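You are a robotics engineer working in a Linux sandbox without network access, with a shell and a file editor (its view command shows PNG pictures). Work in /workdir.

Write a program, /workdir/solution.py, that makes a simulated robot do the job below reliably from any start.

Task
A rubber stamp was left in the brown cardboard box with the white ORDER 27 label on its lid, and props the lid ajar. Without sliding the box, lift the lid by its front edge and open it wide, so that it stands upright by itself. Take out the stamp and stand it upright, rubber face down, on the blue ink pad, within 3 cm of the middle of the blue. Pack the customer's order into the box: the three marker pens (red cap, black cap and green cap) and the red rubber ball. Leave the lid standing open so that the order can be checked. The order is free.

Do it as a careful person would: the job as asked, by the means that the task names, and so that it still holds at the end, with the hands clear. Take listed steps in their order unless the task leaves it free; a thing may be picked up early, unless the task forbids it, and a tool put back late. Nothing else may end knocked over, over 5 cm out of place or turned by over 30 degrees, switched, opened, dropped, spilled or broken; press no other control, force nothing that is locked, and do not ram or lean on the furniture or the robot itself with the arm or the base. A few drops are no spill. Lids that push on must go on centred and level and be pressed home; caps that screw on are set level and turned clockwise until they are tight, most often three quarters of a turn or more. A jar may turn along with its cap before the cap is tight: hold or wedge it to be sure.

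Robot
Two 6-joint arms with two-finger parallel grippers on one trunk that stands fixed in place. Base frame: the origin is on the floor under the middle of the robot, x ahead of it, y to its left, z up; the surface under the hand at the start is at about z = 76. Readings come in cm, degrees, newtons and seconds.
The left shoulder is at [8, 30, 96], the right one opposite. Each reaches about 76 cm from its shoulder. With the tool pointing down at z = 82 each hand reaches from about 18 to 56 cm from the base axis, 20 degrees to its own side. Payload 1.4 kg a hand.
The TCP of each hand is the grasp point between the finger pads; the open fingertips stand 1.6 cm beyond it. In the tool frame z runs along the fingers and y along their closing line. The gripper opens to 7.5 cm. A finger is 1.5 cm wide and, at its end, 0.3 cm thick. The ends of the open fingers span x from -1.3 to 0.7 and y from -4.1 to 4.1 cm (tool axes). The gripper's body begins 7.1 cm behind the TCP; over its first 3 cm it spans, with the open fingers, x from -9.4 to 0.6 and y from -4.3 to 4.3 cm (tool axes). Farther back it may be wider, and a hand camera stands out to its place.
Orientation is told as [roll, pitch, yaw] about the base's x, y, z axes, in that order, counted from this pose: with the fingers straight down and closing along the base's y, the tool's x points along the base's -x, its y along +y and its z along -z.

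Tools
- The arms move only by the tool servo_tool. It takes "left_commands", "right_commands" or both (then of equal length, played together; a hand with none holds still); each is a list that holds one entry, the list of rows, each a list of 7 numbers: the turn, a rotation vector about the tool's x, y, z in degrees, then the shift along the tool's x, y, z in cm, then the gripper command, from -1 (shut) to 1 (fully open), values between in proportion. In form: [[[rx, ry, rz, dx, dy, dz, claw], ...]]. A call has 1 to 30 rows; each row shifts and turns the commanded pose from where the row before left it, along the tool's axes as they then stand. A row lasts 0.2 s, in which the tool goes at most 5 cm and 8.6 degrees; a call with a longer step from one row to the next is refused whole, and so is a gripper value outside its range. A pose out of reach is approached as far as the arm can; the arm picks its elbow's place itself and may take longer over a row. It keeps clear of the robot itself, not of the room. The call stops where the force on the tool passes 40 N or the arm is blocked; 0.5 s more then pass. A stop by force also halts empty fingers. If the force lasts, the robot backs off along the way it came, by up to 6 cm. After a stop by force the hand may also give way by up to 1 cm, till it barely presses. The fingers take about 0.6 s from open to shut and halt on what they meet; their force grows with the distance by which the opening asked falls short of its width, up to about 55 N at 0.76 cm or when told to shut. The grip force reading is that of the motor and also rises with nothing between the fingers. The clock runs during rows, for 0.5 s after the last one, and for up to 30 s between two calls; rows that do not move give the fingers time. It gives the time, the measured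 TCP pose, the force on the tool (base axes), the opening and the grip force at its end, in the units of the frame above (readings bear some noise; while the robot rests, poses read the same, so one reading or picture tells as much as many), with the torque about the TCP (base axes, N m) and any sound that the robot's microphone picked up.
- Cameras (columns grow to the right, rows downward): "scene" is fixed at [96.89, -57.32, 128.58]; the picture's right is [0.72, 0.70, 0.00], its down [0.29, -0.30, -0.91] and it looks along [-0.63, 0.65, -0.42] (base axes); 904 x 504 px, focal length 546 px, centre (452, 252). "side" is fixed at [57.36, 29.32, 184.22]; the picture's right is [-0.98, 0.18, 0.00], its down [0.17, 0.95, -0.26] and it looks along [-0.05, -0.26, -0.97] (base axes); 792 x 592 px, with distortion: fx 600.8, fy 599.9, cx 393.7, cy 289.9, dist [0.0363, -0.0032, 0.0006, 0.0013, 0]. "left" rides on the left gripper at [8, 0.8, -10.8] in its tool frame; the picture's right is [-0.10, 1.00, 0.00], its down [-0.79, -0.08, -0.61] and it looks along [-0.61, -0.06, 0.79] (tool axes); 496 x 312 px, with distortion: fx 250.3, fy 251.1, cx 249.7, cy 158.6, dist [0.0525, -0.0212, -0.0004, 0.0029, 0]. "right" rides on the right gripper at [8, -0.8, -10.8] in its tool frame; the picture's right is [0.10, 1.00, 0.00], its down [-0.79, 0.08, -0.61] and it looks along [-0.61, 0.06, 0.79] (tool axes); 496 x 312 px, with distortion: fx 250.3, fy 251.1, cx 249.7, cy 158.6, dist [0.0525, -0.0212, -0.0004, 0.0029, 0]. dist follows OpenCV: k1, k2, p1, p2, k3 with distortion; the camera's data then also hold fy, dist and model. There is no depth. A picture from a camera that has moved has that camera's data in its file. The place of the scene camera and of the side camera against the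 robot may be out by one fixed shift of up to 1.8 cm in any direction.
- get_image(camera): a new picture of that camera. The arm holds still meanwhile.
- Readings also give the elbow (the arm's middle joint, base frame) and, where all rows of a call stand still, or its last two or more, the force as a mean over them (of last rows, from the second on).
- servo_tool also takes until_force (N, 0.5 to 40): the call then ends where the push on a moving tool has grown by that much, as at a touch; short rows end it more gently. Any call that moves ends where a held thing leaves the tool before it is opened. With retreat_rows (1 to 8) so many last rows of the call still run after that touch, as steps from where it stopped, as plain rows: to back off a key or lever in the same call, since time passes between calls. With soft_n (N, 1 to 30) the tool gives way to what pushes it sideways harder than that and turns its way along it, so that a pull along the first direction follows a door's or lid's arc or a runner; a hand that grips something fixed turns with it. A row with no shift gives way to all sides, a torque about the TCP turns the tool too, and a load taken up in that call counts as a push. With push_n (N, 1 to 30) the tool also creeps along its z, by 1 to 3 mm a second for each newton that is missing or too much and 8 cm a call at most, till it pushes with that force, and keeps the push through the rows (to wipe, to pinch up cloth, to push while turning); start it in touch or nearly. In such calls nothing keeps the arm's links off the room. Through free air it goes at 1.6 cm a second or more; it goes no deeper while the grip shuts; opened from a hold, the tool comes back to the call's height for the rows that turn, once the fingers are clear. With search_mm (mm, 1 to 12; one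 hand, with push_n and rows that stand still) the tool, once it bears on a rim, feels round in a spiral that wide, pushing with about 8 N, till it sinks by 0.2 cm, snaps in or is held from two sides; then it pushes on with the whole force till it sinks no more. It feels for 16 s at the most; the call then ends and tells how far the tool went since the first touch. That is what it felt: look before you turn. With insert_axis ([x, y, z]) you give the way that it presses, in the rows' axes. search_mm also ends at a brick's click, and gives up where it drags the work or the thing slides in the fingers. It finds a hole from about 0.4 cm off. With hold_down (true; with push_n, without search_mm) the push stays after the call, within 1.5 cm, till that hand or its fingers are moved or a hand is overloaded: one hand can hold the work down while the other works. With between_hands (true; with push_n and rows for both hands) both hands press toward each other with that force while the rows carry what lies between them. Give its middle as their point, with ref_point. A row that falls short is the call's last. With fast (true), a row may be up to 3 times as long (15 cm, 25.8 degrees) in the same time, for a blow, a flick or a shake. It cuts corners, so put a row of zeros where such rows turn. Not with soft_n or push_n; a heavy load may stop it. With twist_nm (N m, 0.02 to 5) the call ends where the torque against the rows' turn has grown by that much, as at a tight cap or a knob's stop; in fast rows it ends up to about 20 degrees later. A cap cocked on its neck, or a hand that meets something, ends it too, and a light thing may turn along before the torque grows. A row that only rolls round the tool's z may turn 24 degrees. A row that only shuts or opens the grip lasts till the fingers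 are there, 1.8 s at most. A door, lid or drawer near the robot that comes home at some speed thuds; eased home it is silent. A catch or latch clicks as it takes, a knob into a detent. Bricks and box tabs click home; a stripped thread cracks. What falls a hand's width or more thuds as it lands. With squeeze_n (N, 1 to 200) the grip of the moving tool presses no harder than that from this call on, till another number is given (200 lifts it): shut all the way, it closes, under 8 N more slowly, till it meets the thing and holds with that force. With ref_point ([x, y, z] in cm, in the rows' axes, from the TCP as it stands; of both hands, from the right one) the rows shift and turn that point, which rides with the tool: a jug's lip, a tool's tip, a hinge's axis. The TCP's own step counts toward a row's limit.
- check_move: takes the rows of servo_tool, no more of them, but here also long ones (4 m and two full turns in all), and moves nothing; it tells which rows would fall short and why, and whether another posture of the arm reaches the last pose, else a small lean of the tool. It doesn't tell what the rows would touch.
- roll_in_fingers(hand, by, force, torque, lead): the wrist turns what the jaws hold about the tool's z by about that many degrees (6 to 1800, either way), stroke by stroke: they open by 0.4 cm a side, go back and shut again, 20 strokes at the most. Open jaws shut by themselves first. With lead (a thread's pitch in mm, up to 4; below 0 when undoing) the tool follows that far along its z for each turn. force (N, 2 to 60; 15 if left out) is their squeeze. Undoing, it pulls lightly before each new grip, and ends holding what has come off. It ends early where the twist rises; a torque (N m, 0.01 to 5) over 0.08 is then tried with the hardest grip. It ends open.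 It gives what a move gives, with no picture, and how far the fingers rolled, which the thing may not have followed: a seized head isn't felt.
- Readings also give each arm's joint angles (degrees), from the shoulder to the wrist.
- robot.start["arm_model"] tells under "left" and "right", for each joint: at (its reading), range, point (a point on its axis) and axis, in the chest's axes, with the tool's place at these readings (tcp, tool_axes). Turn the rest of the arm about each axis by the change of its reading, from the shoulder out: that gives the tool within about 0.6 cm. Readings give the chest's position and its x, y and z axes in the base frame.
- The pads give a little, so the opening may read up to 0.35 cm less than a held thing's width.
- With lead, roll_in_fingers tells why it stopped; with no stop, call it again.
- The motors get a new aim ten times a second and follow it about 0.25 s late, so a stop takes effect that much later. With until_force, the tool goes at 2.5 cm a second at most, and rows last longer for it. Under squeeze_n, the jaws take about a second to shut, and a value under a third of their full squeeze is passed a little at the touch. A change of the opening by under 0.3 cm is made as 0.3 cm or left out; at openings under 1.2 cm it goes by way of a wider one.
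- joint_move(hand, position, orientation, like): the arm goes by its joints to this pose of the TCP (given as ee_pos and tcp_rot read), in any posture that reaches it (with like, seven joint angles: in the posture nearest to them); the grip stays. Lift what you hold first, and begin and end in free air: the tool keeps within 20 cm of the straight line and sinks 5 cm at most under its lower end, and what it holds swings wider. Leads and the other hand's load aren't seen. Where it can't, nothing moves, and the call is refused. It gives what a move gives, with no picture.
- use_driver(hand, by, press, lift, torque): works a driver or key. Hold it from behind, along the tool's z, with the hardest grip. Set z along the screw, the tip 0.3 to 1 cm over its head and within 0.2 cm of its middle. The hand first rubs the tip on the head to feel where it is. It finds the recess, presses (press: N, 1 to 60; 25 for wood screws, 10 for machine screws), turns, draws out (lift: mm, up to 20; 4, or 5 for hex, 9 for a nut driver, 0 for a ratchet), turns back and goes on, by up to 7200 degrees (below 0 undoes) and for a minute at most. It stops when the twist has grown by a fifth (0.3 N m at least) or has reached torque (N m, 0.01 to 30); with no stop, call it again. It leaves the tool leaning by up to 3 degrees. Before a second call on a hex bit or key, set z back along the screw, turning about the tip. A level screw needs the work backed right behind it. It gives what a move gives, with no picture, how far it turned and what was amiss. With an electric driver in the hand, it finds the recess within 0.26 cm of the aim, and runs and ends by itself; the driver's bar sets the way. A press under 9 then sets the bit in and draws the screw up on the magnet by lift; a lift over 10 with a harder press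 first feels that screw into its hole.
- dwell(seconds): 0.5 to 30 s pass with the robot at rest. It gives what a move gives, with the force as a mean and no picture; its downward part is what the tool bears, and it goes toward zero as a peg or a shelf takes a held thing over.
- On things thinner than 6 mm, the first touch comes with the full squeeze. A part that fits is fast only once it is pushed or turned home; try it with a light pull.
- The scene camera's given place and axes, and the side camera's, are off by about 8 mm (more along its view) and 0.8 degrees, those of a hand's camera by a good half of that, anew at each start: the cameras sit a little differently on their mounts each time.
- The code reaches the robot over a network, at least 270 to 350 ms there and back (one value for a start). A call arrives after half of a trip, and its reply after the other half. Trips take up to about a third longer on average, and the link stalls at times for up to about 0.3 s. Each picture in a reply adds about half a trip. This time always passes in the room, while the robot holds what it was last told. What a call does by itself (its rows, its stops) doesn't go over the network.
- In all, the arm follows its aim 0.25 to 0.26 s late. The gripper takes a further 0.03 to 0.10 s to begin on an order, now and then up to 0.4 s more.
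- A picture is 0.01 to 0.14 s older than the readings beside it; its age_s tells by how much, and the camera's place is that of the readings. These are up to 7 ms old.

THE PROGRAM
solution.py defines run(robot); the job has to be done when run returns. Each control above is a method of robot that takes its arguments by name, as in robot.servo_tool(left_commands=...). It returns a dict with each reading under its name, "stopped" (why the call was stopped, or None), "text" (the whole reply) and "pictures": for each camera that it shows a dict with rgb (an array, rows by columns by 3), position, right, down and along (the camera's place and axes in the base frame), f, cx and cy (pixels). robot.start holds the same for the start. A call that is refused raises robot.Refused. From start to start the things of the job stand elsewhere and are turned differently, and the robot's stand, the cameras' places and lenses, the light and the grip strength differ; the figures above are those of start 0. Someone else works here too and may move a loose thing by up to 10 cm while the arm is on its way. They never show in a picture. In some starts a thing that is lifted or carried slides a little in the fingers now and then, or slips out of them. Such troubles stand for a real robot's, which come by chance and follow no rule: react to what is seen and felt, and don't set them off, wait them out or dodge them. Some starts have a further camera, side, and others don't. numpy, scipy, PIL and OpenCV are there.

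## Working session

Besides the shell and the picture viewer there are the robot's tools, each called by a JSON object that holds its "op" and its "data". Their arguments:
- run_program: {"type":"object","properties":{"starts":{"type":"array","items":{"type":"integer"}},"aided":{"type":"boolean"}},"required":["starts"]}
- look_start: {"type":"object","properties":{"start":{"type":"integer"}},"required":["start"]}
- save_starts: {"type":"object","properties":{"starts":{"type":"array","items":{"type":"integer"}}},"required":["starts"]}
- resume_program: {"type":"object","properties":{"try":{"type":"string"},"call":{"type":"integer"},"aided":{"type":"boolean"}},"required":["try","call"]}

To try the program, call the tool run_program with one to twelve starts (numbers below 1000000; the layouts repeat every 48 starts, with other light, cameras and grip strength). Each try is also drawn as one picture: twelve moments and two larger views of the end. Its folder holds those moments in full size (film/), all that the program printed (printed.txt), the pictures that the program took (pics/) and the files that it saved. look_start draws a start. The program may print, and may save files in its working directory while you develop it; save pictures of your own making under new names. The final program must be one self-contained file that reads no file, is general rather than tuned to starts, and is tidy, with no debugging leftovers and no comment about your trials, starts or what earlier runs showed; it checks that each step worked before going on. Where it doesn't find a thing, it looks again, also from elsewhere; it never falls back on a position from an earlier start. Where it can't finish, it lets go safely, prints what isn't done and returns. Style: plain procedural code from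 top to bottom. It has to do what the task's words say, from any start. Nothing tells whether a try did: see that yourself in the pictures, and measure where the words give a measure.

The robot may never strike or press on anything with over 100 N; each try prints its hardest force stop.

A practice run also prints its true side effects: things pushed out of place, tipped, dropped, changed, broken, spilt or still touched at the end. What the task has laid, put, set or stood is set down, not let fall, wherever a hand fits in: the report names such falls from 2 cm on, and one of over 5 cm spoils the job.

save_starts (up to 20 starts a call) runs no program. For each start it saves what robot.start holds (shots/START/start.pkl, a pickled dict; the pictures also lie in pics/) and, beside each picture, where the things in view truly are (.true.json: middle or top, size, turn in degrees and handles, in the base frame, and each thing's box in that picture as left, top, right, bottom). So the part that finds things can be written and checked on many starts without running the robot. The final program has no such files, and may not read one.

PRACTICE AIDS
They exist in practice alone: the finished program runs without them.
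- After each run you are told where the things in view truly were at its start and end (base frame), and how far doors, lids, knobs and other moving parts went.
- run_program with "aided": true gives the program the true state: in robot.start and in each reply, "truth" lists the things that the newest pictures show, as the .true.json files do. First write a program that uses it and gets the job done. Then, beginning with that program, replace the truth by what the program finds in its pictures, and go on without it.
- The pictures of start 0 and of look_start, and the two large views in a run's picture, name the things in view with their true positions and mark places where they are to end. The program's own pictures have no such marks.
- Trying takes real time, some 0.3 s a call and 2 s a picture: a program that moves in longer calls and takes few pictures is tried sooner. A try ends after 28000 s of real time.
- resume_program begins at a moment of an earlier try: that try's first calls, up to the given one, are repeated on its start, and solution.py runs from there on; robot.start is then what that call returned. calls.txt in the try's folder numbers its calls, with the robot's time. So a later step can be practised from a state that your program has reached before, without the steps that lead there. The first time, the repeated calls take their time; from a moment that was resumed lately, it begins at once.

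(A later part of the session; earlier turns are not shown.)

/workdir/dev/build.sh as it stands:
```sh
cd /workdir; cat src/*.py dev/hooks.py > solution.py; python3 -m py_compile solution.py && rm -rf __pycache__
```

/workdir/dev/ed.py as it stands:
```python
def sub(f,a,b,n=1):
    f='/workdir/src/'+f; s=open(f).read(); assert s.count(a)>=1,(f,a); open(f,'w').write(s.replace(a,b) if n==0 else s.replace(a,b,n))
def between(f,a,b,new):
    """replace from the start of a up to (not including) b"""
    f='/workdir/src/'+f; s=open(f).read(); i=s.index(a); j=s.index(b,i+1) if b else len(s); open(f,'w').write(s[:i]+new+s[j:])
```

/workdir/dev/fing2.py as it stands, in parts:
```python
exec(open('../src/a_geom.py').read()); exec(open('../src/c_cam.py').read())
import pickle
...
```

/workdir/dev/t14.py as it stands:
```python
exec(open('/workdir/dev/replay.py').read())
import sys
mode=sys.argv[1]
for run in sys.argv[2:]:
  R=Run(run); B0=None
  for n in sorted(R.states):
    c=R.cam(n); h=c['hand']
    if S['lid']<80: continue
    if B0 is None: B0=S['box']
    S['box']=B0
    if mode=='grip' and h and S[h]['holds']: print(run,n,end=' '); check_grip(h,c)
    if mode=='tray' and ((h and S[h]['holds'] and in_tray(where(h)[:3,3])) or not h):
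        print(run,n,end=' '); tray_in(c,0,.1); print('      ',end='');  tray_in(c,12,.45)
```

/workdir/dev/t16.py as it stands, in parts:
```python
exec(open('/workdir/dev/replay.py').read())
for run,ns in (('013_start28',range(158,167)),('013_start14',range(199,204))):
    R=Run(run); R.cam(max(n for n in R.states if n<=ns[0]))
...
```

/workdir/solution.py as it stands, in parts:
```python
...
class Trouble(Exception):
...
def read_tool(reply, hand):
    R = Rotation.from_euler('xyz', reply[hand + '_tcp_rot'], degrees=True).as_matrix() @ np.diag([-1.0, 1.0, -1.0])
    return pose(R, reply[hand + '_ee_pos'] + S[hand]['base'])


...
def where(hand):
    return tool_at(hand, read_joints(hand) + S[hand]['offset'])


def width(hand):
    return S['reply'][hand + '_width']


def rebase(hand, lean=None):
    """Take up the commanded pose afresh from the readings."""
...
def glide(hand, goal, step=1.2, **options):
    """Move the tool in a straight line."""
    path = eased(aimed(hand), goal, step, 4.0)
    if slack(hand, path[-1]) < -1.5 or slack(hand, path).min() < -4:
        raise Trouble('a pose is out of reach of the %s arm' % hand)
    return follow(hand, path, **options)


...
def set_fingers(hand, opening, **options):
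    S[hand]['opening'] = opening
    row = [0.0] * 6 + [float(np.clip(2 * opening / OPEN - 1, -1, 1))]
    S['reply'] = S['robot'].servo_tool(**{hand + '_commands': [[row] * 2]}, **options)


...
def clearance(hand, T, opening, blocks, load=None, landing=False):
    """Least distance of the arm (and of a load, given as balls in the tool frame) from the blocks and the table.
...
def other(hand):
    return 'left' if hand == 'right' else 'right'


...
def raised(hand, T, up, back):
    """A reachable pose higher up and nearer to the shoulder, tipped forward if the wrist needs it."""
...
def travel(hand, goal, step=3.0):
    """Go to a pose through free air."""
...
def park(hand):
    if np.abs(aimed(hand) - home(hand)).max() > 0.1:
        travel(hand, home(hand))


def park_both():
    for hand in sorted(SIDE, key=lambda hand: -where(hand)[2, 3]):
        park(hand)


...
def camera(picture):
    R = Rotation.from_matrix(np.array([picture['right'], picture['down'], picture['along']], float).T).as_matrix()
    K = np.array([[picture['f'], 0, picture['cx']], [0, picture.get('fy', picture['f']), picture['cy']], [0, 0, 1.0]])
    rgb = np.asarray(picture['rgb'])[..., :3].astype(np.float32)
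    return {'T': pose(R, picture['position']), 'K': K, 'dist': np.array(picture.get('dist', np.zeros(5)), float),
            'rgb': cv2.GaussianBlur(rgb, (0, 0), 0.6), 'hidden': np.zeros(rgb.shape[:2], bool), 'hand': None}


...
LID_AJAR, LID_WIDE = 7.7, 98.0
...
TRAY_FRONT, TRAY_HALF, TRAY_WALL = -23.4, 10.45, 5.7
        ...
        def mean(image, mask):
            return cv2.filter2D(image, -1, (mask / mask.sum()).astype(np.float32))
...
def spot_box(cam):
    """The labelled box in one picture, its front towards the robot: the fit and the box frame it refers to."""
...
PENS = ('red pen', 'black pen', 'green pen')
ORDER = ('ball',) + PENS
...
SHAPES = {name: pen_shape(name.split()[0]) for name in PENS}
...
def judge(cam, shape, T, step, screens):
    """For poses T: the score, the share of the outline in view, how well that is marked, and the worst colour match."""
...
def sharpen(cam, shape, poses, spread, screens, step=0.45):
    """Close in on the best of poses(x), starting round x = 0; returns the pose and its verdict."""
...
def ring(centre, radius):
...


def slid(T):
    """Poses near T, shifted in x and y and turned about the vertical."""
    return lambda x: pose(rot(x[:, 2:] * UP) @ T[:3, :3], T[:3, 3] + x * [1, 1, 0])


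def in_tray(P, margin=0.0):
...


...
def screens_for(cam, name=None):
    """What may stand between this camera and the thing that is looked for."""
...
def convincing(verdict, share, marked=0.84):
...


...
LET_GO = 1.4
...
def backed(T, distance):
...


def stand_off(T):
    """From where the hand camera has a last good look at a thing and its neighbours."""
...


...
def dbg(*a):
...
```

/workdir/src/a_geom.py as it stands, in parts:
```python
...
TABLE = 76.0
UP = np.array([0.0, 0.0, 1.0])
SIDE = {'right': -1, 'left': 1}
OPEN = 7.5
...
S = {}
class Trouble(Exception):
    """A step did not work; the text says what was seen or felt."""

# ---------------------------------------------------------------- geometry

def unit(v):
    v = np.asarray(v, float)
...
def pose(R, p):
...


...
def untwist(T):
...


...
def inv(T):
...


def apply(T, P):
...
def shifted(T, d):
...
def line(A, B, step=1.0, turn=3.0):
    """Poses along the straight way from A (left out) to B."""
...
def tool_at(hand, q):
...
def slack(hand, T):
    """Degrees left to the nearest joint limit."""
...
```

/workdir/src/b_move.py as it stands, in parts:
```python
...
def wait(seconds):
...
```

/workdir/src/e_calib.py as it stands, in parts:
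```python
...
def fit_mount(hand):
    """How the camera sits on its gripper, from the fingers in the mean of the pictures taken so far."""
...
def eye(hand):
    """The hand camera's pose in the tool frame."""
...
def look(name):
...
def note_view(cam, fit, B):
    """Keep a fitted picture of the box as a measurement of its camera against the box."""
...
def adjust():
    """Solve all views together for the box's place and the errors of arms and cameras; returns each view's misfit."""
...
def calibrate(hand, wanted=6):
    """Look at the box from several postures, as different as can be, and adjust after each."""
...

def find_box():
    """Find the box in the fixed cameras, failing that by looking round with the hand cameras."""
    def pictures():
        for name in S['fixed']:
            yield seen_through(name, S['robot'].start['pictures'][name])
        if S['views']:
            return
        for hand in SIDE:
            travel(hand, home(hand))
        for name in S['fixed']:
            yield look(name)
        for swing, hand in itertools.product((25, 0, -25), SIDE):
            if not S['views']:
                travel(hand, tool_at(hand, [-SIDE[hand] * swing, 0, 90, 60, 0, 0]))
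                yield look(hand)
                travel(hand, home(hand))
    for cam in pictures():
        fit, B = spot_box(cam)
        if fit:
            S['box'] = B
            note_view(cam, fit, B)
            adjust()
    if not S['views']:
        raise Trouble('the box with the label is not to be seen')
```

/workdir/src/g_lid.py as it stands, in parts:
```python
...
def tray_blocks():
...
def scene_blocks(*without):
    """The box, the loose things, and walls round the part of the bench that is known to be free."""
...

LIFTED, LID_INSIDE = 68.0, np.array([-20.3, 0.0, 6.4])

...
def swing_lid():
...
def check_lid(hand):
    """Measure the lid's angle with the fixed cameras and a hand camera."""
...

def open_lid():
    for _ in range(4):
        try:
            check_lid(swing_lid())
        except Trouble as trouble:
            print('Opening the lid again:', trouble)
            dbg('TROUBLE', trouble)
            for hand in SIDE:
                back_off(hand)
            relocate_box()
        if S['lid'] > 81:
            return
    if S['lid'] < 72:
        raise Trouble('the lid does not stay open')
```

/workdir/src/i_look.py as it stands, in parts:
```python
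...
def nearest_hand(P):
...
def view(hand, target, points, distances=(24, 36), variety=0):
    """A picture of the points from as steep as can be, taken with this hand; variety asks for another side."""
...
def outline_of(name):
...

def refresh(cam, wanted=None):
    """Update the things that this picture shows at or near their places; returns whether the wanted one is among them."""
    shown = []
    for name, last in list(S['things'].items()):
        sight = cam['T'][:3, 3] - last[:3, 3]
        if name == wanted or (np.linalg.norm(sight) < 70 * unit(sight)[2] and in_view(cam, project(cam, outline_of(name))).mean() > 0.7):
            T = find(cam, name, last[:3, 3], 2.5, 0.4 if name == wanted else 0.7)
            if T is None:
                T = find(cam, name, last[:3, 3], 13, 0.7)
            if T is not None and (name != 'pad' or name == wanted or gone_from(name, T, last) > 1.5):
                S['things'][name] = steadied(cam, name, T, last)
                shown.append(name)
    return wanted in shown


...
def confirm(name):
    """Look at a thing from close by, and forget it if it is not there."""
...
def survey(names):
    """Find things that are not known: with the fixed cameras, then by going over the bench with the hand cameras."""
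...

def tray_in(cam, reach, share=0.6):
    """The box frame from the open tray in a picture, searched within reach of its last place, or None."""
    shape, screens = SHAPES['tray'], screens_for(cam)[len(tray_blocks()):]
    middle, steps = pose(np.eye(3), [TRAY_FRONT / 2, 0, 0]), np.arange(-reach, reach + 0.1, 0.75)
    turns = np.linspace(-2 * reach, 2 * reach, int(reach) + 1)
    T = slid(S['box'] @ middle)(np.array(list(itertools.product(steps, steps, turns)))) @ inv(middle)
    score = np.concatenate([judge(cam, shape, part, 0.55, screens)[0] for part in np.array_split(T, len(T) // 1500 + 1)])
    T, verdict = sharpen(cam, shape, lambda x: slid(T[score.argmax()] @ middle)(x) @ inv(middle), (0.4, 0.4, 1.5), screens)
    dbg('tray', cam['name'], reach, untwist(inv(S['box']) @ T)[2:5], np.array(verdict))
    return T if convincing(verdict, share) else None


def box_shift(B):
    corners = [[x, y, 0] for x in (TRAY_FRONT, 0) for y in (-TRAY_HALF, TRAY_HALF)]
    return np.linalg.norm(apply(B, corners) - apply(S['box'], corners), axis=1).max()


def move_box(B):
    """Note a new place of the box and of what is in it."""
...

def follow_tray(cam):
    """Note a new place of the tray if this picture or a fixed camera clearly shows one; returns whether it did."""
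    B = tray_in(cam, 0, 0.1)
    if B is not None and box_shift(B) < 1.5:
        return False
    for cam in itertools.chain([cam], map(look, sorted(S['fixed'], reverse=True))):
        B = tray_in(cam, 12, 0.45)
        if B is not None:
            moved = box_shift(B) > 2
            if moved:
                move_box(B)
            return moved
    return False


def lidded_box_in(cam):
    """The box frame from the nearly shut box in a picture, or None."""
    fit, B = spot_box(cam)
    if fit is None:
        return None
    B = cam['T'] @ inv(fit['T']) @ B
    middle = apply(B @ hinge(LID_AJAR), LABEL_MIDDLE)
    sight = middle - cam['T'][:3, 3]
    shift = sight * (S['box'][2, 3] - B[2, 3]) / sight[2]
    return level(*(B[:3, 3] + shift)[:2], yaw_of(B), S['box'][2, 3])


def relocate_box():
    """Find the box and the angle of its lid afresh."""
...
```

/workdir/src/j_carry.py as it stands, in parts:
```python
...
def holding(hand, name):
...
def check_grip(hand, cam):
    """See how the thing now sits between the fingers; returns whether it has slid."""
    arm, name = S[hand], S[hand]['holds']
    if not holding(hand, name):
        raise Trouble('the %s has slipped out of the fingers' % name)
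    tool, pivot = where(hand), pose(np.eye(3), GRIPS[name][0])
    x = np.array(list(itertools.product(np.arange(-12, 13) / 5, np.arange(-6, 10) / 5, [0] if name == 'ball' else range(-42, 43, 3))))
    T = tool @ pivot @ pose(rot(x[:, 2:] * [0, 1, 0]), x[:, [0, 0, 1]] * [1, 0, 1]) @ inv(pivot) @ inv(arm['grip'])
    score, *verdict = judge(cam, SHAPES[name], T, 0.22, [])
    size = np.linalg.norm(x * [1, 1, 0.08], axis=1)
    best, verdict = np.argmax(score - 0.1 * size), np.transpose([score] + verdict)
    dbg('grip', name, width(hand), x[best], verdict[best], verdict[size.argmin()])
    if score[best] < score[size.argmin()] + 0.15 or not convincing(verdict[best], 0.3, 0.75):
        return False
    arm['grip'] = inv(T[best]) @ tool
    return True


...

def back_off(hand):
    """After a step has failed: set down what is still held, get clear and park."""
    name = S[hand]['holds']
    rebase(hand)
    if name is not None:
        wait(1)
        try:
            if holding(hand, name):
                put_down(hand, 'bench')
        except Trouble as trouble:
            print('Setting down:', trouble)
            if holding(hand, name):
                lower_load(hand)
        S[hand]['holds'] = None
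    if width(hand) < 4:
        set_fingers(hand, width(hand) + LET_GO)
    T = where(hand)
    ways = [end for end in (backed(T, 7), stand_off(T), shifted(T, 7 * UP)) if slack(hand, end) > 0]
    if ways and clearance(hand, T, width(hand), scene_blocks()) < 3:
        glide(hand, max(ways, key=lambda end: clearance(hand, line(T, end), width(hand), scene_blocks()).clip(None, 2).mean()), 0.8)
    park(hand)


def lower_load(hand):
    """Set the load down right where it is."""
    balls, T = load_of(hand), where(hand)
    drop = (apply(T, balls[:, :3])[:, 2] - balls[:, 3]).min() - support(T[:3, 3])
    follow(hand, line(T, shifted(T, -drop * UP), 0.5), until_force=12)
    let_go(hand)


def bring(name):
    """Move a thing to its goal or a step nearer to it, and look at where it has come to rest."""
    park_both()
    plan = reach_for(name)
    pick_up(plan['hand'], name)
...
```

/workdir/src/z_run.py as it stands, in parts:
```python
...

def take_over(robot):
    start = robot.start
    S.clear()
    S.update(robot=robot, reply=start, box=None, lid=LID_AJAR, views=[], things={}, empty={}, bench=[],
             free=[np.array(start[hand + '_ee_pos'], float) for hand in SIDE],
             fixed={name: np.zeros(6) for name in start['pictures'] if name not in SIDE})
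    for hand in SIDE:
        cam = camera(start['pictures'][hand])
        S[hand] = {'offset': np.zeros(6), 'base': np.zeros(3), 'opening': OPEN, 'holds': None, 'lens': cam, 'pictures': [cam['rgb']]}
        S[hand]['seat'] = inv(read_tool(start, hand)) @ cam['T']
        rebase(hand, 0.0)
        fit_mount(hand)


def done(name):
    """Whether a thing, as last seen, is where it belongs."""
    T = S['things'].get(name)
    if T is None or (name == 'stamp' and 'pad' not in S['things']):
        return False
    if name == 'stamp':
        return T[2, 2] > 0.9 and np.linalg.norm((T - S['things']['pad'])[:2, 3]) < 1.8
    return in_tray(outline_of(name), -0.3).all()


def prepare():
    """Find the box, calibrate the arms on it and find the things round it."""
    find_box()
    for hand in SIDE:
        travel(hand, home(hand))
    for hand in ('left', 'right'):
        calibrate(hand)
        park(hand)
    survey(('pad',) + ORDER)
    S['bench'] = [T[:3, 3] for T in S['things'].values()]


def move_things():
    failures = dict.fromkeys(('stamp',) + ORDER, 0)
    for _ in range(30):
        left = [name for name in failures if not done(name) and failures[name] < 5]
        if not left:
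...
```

```bash
cd /workdir; python dev/t14.py grip 012 013_start8 013_start0 013_start14 013_start28 | sed 's/  */ /g; s/013_start//' | cut -c1-170
```

```text
012 71 grip stamp 2.99 [ 0. 0.8 -3. ] [1.48 0.81 0.88 1. ] [1.39 0.71 0.82 1. ]
012 76 grip stamp 2.99 [0. 0. 0.] [1.52 0.77 0.96 1. ] [1.52 0.77 0.96 1. ]
012 97 grip ball 4.11 [0. 0. 0.] [1.4 0.54 1. 1. ] [1.4 0.54 1. 1. ]
012 101 grip ball 4.11 [-0.2 0. 0. ] [1.4 0.54 1. 1. ] [1.33 0.58 0.82 1. ]
012 104 grip ball 4.11 [0. 0. 0.] [1.43 0.58 1. 1. ] [1.43 0.58 1. 1. ]
012 133 grip red pen 1.6 [ 0. -0.2 0. ] [1.31 0.46 0.91 1. ] [1.23 0.46 0.88 0.8 ]
012 138 grip red pen 1.56 [0.2 0. 0. ] [1.28 0.46 0.85 1. ] [1.26 0.46 0.8 1. ]
012 141 grip red pen 1.56 [0. 0. 0.] [1.27 0.54 0.89 0.8 ] [1.27 0.54 0.89 0.8 ]
012 170 grip black pen 1.56 [0. 0. 0.] [1.26 0.43 0.91 0.9 ] [1.26 0.43 0.91 0.9 ]
012 174 grip black pen 1.56 [-0.2 0.2 3. ] [1.34 0.46 1. 0.96] [1.15 0.43 0.75 0.8 ]
012 195 grip green pen 1.56 [ 0.2 -0.2 -3. ] [1.13 0.54 0.93 0.41] [1.02 0.5 0.91 0.22]
012 199 grip green pen 1.56 [-0.2 0.4 -3. ] [1.22 0.54 0.95 0.56] [1.06 0.5 0.84 0.45]
8 71 grip stamp 3.01 [-0.2 0.2 6. ] [1.33 0.67 0.78 1. ] [1.22 0.59 0.71 0.88]
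8 74 grip stamp 3.01 [-0.2 0.4 9. ] [1.4 0.7 0.86 1. ] [1.25 0.59 0.77 0.87]
8 97 grip ball 4.12 [0.2 0. 0. ] [1.4 0.58 0.96 1. ] [1.37 0.58 0.9 1. ]
8 99 grip ball 4.12 [-0.2 0.4 0. ] [1.45 0.62 1. 1. ] [1.36 0.54 0.92 1. ]
8 134 grip red pen 1.55 [ 0. 0.2 -3. ] [1.13 0.43 0.72 0.8 ] [0.97 0.43 0.52 0.6 ]
8 136 grip red pen 1.55 [0. 0.2 0. ] [0.98 0.43 0.59 0.74] [0.9 0.43 0.4 0.68]
8 168 grip black pen 1.58 [ 0.4 0.2 -3. ] [1.2 0.46 0.73 0.92] [1.13 0.39 0.78 0.86]
8 171 grip black pen 1.58 [ 0.4 -0.2 -6. ] [0.92 0.46 0.64 0.41] [0.63 0.39 0.85 0.07]
8 192 grip green pen 1.58 [ 0. 0.2 -3. ] [1.11 0.46 0.64 0.79] [0.98 0.43 0.41 0.73]
8 194 grip green pen 1.58 [-0.2 0.4 -3. ] [1.15 0.5 0.93 0.66] [1.07 0.46 0.89 0.61]
0 70 grip stamp 3.01 [0. 0. 0.] [1.38 0.71 0.82 1. ] [1.38 0.71 0.82 1. ]
0 73 grip stamp 3.01 [0. 0. 0.] [1.39 0.72 0.91 0.81] [1.39 0.72 0.91 0.81]
0 143 grip red pen 1.61 [ 0. 0. -3.] [1.23 0.32 1. 0.91] [1.1 0.32 0.83 0.8 ]
0 145 grip red pen 1.61 [-0.2 0. 0. ] [1.18 0.32 0.76 1. ] [1.06 0.32 0.8 0.8 ]
0 171 grip black pen 1.58 [-1.4 -0.6 12. ] [1.44 0.71 0.9 1. ] [1.15 0.43 0.76 0.78]
0 174 grip black pen 1.58 [0.2 0.2 0. ] [1.43 0.64 0.95 1. ] [1.27 0.57 0.74 1. ]
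0 176 grip black pen 1.58 [ 0.4 -0.4 3. ] [1.48 0.82 0.87 1. ] [1.4 0.68 0.87 1. ]
0 178 grip black pen 1.58 [ 0.4 -0.2 3. ] [1.49 0.82 0.89 1. ] [1.42 0.68 0.89 1. ]
0 180 grip black pen 1.58 [ 0.4 -0.2 3. ] [1.47 0.82 0.86 1. ] [1.41 0.68 0.88 1. ]
0 182 grip black pen 1.58 [-0.2 -0.2 -3. ] [1.39 0.64 0.88 1. ] [1.31 0.71 0.72 1. ]
0 204 grip red pen 1.8 [0.2 0. 0. ] [1.38 0.64 0.87 1. ] [1.26 0.61 0.69 1. ]
0 206 grip red pen 1.8 [0.2 0.2 0. ] [1.36 0.61 0.85 1. ] [1.2 0.57 0.61 1. ]
0 226 grip green pen 1.58 [-0.2 -0.2 0. ] [1.12 0.43 0.53 0.98] [1.08 0.46 0.71 0.74]
0 228 grip green pen 1.58 [ 0.2 0. -3. ] [1.16 0.5 0.95 0.71] [1.03 0.46 0.81 0.6 ]
14 72 grip stamp 2.99 [0. 0. 0.] [1.44 0.72 0.91 0.96] [1.44 0.72 0.91 0.96]
14 74 grip stamp 2.99 [ 0. 0.4 -3. ] [1.54 0.78 0.98 1. ] [1.49 0.75 0.93 1. ]
14 96 grip stamp 3.03 [ 0. 0.2 -3. ] [1.46 0.66 0.98 1. ] [1.43 0.62 0.97 0.99]
14 98 grip stamp 3.03 [0. 0.2 0. ] [1.44 0.62 0.98 1. ] [1.41 0.62 0.93 1. ]
14 136 grip red pen 1.56 [-0.2 0. 0. ] [1.28 0.46 0.85 1. ] [1.19 0.46 0.85 0.8 ]
14 138 grip red pen 1.56 [ 0.2 0. -3. ] [1.28 0.46 0.99 0.8 ] [1.2 0.46 0.83 0.8 ]
14 161 grip black pen 1.56 [ 0. -0.4 0. ] [1.24 0.39 0.84 1. ] [1.1 0.39 0.66 0.8 ]
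14 163 grip black pen 1.56 [-1. 0.4 9. ] [1.18 0.21 1. 0.97] [0.85 0.36 0.84 0.11]
14 165 grip black pen 1.56 [-0.6 -0.2 9. ] [1.13 0.18 1. 0.88] [0.82 0.36 0.81 0.04]
14 167 grip black pen 1.56 [-1. 0.4 9. ] [1.12 0.18 0.91 0.9 ] [0.78 0.36 0.81 0.1 ]
14 169 grip black pen 1.56 [-1.6 1.2 9. ] [1.19 0.25 1. 0.93] [0.71 0.32 0.73 0.04]
14 171 grip black pen 1.56 [-1. 0.4 9. ] [1.12 0.21 1. 0.82] [0.69 0.32 0.74 0.04]
14 201 grip red pen 1.56 [-0.4 -0.4 3. ] [1.14 0.25 0.73 0.98] [0.92 0.29 0.38 0.6 ]
14 204 grip red pen 1.56 [ 0. 0. -3.] [1.04 0.32 0.43 0.88] [0.82 0.29 0.33 0.52]
14 206 grip red pen 1.56 [ 0.2 0. -3. ] [1.13 0.36 0.77 0.8 ] [0.88 0.29 0.48 0.4 ]
14 229 grip red pen 1.56 [ 0.2 0. -3. ] [1.27 0.46 0.96 0.8 ] [1.07 0.43 0.71 0.62]
14 231 grip red pen 1.56 [ 0. -0.2 -3. ] [1.18 0.43 0.83 0.8 ] [0.98 0.43 0.68 0.6 ]
14 261 grip green pen 1.56 [ 0.2 0. -3. ] [1.2 0.46 0.87 0.72] [1.04 0.43 0.61 0.65]
14 263 grip green pen 1.56 [ 0. 0.2 -3. ] [1.04 0.43 0.82 0.6 ] [0.99 0.43 0.75 0.56]
14 285 grip ball 4.11 [0. 0.2 0. ] [1.42 0.58 0.98 1. ] [1.39 0.54 0.98 1. ]
14 288 grip ball 4.11 [0.2 0. 0. ] [1.43 0.58 1. 1. ] [1.32 0.5 0.89 1. ]
14 324 grip ball 4.11 [0. 0. 0.] [1.43 0.58 1. 1. ] [1.43 0.58 1. 1. ]
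14 326 grip ball 4.11 [0. 0.2 0. ] [1.39 0.54 0.97 1. ] [1.27 0.5 0.79 1. ]
28 73 grip stamp 2.99 [0. 0. 0.] [1.47 0.69 0.95 1. ] [1.47 0.69 0.95 1. ]
28 76 grip stamp 2.99 [ 0.2 0. -3. ] [1.51 0.71 1. 1. ] [1.48 0.66 1. 1. ]
28 101 grip ball 4.12 [0. 0. 0.] [1.39 0.54 0.98 1. ] [1.39 0.54 0.98 1. ]
28 104 grip ball 4.12 [0. 0. 0.] [1.4 0.54 1. 1. ] [1.4 0.54 1. 1. ]
28 127 grip red pen 1.59 [ 0. -0.2 0. ] [1.35 0.46 1. 1. ] [1.28 0.46 1. 0.8 ]
28 129 grip red pen 1.57 [0. 0. 0.] [1.35 0.46 1. 1. ] [1.35 0.46 1. 1. ]
28 149 grip black pen 1.57 [0.2 0. 0. ] [1.35 0.5 1. 0.91] [1.28 0.43 1. 0.87]
28 151 grip black pen 1.57 [ 0.4 0.2 -6. ] [1.36 0.5 1. 0.97] [1.24 0.43 1. 0.8 ]
28 153 grip black pen 1.57 [0. 0.2 9. ] [1.4 0.64 0.9 0.99] [1.19 0.61 0.82 0.6 ]
28 155 grip black pen 1.57 [ 0. -0.2 0. ] [1.42 0.75 0.95 0.8 ] [1.34 0.75 0.94 0.6 ]
28 180 grip green pen 1.59 [ 0. 0. -3.] [1.23 0.39 1. 0.8 ] [1.13 0.39 0.9 0.8 ]
28 182 grip green pen 1.59 [ 0. 0.2 -3. ] [1.17 0.39 1. 0.6 ] [1.08 0.39 0.95 0.42]
```

```bash
cd /workdir; python - <<'E'
exec(open('/workdir/dev/ed.py').read())
between('i_look.py','def tray_in(','def box_shift(','''def tray_in(cam, reach, marked=0.84):
    """The box frame from the open tray in a picture, searched within reach of its last place, or None."""
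    shape, screens = SHAPES['tray'], screens_for(cam)[len(tray_blocks()):]
    middle, steps = pose(np.eye(3), [TRAY_FRONT / 2, 0, 0]), np.arange(-reach, reach + 0.1, 0.75)
    turns = np.linspace(-2 * reach, 2 * reach, int(reach) + 1)
    T = slid(S['box'] @ middle)(np.array(list(itertools.product(steps, steps, turns)))) @ inv(middle)
    score = np.concatenate([judge(cam, shape, part, 0.55, screens)[0] for part in np.array_split(T, len(T) // 1500 + 1)])
    T, verdict = sharpen(cam, shape, lambda x: slid(T[score.argmax()] @ middle)(x) @ inv(middle), (0.4, 0.4, 1.5), screens)
    dbg('tray', cam['name'], reach, untwist(inv(S['box']) @ T)[2:5], np.array(verdict))
    return T if verdict[1] > (0.5 if reach else 0.25) and verdict[2] > marked else None


''')
between('i_look.py','def follow_tray(','def lidded_box_in(','''def follow_tray():
    """Note a new place of the tray if the fixed cameras clearly show one; returns whether they did."""
    cams = []
    for name in sorted(S['fixed'], reverse=True):
        cams.append(look(name))
        B = tray_in(cams[-1], 0, 0.74)
        if B is not None and box_shift(B) < 1.8:
            return False
    for cam in cams:
        B = tray_in(cam, 12)
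        if B is not None and box_shift(B) > 2:
            move_box(B)
            return True
    return False


''')
sub('j_carry.py','follow_tray(cam)','follow_tray()')
sub('j_carry.py','''    if score[best] < score[size.argmin()] + 0.15 or not convincing(verdict[best], 0.3, 0.75):''','''    if score[best] < score[size.argmin()] + (0.35 if name in PENS else 0.2) or not convincing(verdict[best], 0.35, 0.8):''')
between('j_carry.py','def back_off(','def lower_load(','''def back_off(hand):
    """After a step has failed: set down what is still held, get clear and park."""
    name = S[hand]['holds']
    wait(0.5)
    rebase(hand)
    if name is not None and holding(hand, name):
        if not attempt(put_down, hand, 'bench') and S[hand]['holds'] and holding(hand, name):
            lower_load(hand)
    S[hand]['holds'] = None
    if width(hand) < 4:
        set_fingers(hand, width(hand) + LET_GO)
    T = where(hand)
    ways = [end for end in (backed(T, 7), stand_off(T), shifted(T, 7 * UP)) if slack(hand, end) > 0]
    if ways and clearance(hand, T, width(hand), scene_blocks()) < 3:
        glide(hand, max(ways, key=lambda end: clearance(hand, line(T, end), width(hand), scene_blocks()).clip(None, 2).mean()), 0.8)


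def recover():
    """Bring both hands empty to their parking places, as far as that can be done."""
    for hand in SIDE:
        attempt(back_off, hand)
    if not attempt(park_both):
        for hand in SIDE:
            attempt(rise_and_park, hand)


def rise_and_park(hand):
    for lift in ((12, 4), (6, 10), (2, 14)):
        T = raised(hand, where(hand), *lift)
        if T is not None and where(hand)[2, 3] < TABLE + 30 and attempt(glide, hand, T):
            break
    park(hand)


''')
sub('a_geom.py','''

# ---------------------------------------------------------------- geometry''','''

def attempt(step, *arguments):
    """Do a step; returns whether it worked."""
    try:
        step(*arguments)
    except Trouble as trouble:
        print('Setback:', trouble)
        dbg('TROUBLE', step.__name__, trouble)
        return False
    return True


# ---------------------------------------------------------------- geometry''')
between('g_lid.py','def open_lid(',None,'''def open_lid():
    for _ in range(4):
        if not attempt(lambda: check_lid(swing_lid())):
            recover()
            relocate_box()
        if S['lid'] >= LID_UPRIGHT:
            return
    if S['lid'] < 72:
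        raise Trouble('the lid does not stay open')


''')
sub('g_lid.py','LIFTED, LID_INSIDE = 68.0, np.array','LIFTED, LID_UPRIGHT, LID_INSIDE = 68.0, 85.0, np.array')
between('z_run.py','def take_over(',None,'''def take_over(robot):
    start = robot.start
    S.clear()
    S.update(robot=robot, reply=start, box=None, lid=LID_AJAR, things={}, empty={}, bench=[],
             free=[np.array(start[hand + '_ee_pos'], float) for hand in SIDE],
             fixed={name: np.zeros(6) for name in start['pictures'] if name not in SIDE})
    for hand in SIDE:
        cam = camera(start['pictures'][hand])
        S[hand] = {'offset': np.zeros(6), 'base': np.zeros(3), 'opening': OPEN, 'holds': None, 'lens': cam, 'pictures': [cam['rgb']]}
        S[hand]['seat'] = inv(read_tool(start, hand)) @ cam['T']
        rebase(hand, 0.0)
        fit_mount(hand)


def measure_up():
    """Find the box and calibrate arms and cameras on it; it must stand still meanwhile."""
    S['views'] = []
    find_box()
    park_both()
    for hand in ('left', 'right'):
        calibrate(hand)
        park(hand)
    for name in {cam['name'] for cam, _, _ in S['views']} - set(SIDE):
        B = lidded_box_in(look(name))
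        dbg('still', name, B is not None and box_shift(B))
        if B is not None and box_shift(B) > 2:
            raise Trouble('the box has been moved')


def prepare():
    for _ in range(3):
        if attempt(measure_up):
            survey(('pad',) + ORDER)
            S['bench'] = [T[:3, 3] for T in S['things'].values()]
            return
        recover()
    raise Trouble('the box cannot be measured')


def done(name):
    """Whether a thing, as last seen, is where it belongs."""
    T = S['things'].get(name)
    if T is None or (name == 'stamp' and 'pad' not in S['things']):
        return False
    if name == 'stamp':
        return T[2, 2] > 0.9 and np.linalg.norm((T - S['things']['pad'])[:2, 3]) < 2.0
    return in_tray(outline_of(name), -0.5).all()


def see_to(name):
    """Find a thing and its goal, look at both from close by and bring it there."""
    needed = ['pad'] * (name == 'stamp') + [name]
    for thing in needed:
        if survey([thing]) or not confirm(thing):
            raise Trouble('the %s is not to be seen' % thing)
    if not done(name):
        bring(name)


def move_things(failures):
    for _ in range(25):
        left = [name for name in failures if not done(name) and failures[name] < 5]
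        if not left:
            return
        name = min(left, key=lambda name: failures[name] // 2)
        if not attempt(see_to, name):
            failures[name] += 1
            recover()


def inspect():
    """Look over the finished work once more."""
    follow_tray()
    for name in ('pad', 'stamp'):
        if name in S['things']:
            confirm(name)
    middle = apply(S['box'], [TRAY_FRONT / 2, 0, 1])
    hand = nearest_hand(middle)
    park(other(hand))
    cam = view(hand, middle, ring(middle, 9))
    for name in ORDER:
        if name in S['things'] and not refresh(cam, name, [name]):
            confirm(name)
    check_lid(hand)


def left_undone():
    jobs = {'open the lid wide': S['lid'] >= LID_UPRIGHT - 5, 'stand the stamp on the pad': done('stamp')}
    jobs.update({'pack the ' + name: done(name) for name in ORDER})
    return [job for job, finished in jobs.items() if not finished]


def do_job():
    prepare()
    failures = dict.fromkeys(('stamp',) + ORDER, 0)
    for _ in range(3):
        if S['lid'] < LID_UPRIGHT:
            open_lid()
        move_things(failures)
        if not attempt(inspect):
            recover()
        elif S['lid'] >= LID_UPRIGHT and not left_undone():
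            return


def run(robot):
    take_over(robot)
    attempt(do_job)
    recover()
    undone = left_undone()
    print('Not done: ' + ', '.join(undone) if undone else 'The lid stands open, the stamp is on the pad and the order is packed.')
    dbg('undone', undone)
''')
sub('i_look.py','''def refresh(cam, wanted=None):
    """Update the things that this picture shows at or near their places; returns whether the wanted one is among them."""
    shown = []
    for name, last in list(S['things'].items()):
        sight''','''def refresh(cam, wanted, names=None):
    """Update the things that this picture shows at or near their places; returns whether the wanted one is among them."""
    shown = []
    for name in names or list(S['things']):
        last = S['things'][name]
        sight''')
between('e_calib.py','def find_box(',None,'''def find_box():
    """Find the box in the fixed cameras, failing that by looking round with the hand cameras."""
    def pictures():
        yield from map(look, list(S['fixed']))
        if not S['views']:
            park_both()
            yield from map(look, list(S['fixed']))
        for swing, hand in itertools.product((25, 0, -25), SIDE):
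            if not S['views']:
                travel(hand, tool_at(hand, [-SIDE[hand] * swing, 0, 90, 60, 0, 0]))
                yield look(hand)
                park(hand)
    for cam in pictures():
        fit, B = spot_box(cam)
        if fit:
            S['box'] = B
            note_view(cam, fit, B)
            adjust()
    if not S['views']:
        raise Trouble('the box with the label is not to be seen')


''')
E
sed -i "s/return \[block(B, \[0, y.min/XX/" src/g_lid.py; sh dev/build.sh; python -m pyflakes solution.py 2>&1 | head; OMP_NUM_THREADS=1 python dev/t_plan.py 8 14 0 28
```

```text
python3.13: No module named pyflakes
8 [77. -5.] ((-7.5, 0, 72, -90), (-7.5, 0, 94, -90), (92.0))
   sta l p c6.8 t60 (-32,53,-142); bal l t c13.3 t15 (-14,7,-28); red r t c6.6 t46 (-13,-1,-1); bla l t c11.9 t43 (-14,2,176); gre r t c7.6 t35 (-13,-5,2);  16s
14 [ 77. -15.] ((-7.5, 0, 72, 90), (-7.5, 10, 94, 90), (96.0))
   sta r b c11.3 t36 (-29,15,-20); sta l p c1.4 t14 (-21,40,-11); bal r t c15.2 t53 (-12,7,-5); red r t c3.8 t29 (-14,-5,0); bla r t c13.2 t41 (-14,2,-177); gre r t c7.2 t33 (-12,-1,-0);  32s
0 [ 72. -10.] ((0, 0, 76, 90), (0, 10, 88, 90), (98.0))
   sta l p c6.1 t60 (-27,49,-104); bal r t c5.9 t41 (-15,7,-24); red r t c3.8 t26 (-14,-5,0); bla l t c12.0 t43 (-13,-1,-179); gre r t c7.0 t27 (-12,2,-4);  17s
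28 [ 51. -58.] ((7.5, 0, 76, 90), (7.5, 0, 82, 90), (98.0))
   sta r p c3.5 t42 (-26,45,-116); bal r t c2.5 t1 (-18,7,-1); red r t c3.0 t18 (-11,-1,-3); bla r t c4.1 t10 (-13,2,178); gre r t c4.1 t9 (-14,-5,0);  4s
```

```bash
cd /workdir; export OMP_NUM_THREADS=1 OPENBLAS_NUM_THREADS=1; (python dev/t9.py 0 4 > /tmp/a.txt &) ; python dev/bench.py all 012 013_start8 013_start28 013_start0 | tail -40; cat /tmp/a.txt
```

```text
012 152 left ball ERR [ 0.48 -1.9 ] 0 d39 el0.72 [1.49 1.   0.79 1.  ]
012 155 right stamp ERR [0.64 1.89] -73 d40 el0.23 [1.35 0.56 0.97 0.86]
012 161 right stamp ERR [0.53 1.96] -68 d39 el0.24 [1.51 0.75 0.94 0.93]
013_start8 115 left black pen ERR [ 0.67 -3.22] -88 d25 el0.24 [1.49 1.   0.79 1.  ]
013_start8 130 left black pen ERR [-0.9   0.52] -6 d28 el0.19 [1.39 0.75 0.9  0.67]
013_start28 66 right black pen ERR [-1.13 -1.04] -16 d44 el0.35 [1.32 0.64 1.   0.45]
013_start28 68 right red pen ERR [-1.31  2.7 ] -51 d41 el0.26 [1.14 0.43 1.   0.45]
013_start0 93 right stamp ERR [0.11 2.25] 2 d38 el0.12 [1.47 0.72 0.95 0.98]
013_start0 119 right stamp ERR [-0.4   0.93] 3 d39 el0.14 [1.69 1.   0.95 1.  ]
013_start0 138 right red pen ERR [ 0.89 -0.57] 0 d20 el0.59 [1.68 1.   0.94 1.  ]
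013_start0 167 left ball ERR [-1.   -0.65] 0 d19 el0.29 [1.74 1.   1.   1.  ]
013_start0 246 right stamp ERR [0.17 1.92] 9 d39 el0.21 [1.41 0.55 1.   1.  ]
013_start0 248 right stamp ERR [0.16 1.47] -2 d37 el0.17 [1.3  0.53 0.95 0.79]
013_start0 255 right stamp ERR [0.47 2.41] 3 d36 el0.13 [1.55 0.84 0.94 0.99]
013_start0 268 right stamp ERR [-0.52  1.42] 3 d39 el0.20 [1.73 1.   0.99 1.  ]
013_start0 281 right ball ERR [0.4  1.03] 0 d16 el0.56 [1.53 0.79 0.95 1.  ]
013_start0 297 right stamp ERR [0.18 2.59] 2 d38 el0.13 [1.58 0.88 0.96 1.  ]
pen 107 median [ 0.28  0.82 31.09  1.  ] p90 [0.72 3.26] near [0.38 0.48]
stamp 27 median [ 0.38  2.6  36.04  0.98] p90 [2.12 6.85] near [0.05 2.81]
ball 73 median [ 0.21  0.   22.44  0.99] p90 [0.64 0.  ] near [0.22 0.  ]
```

```bash
sleep 60; cat /tmp/a.txt; cd /workdir; sh dev/build.sh; python -c "import ast;ast.parse(open('solution.py').read())"
```

```text
(no output)
```

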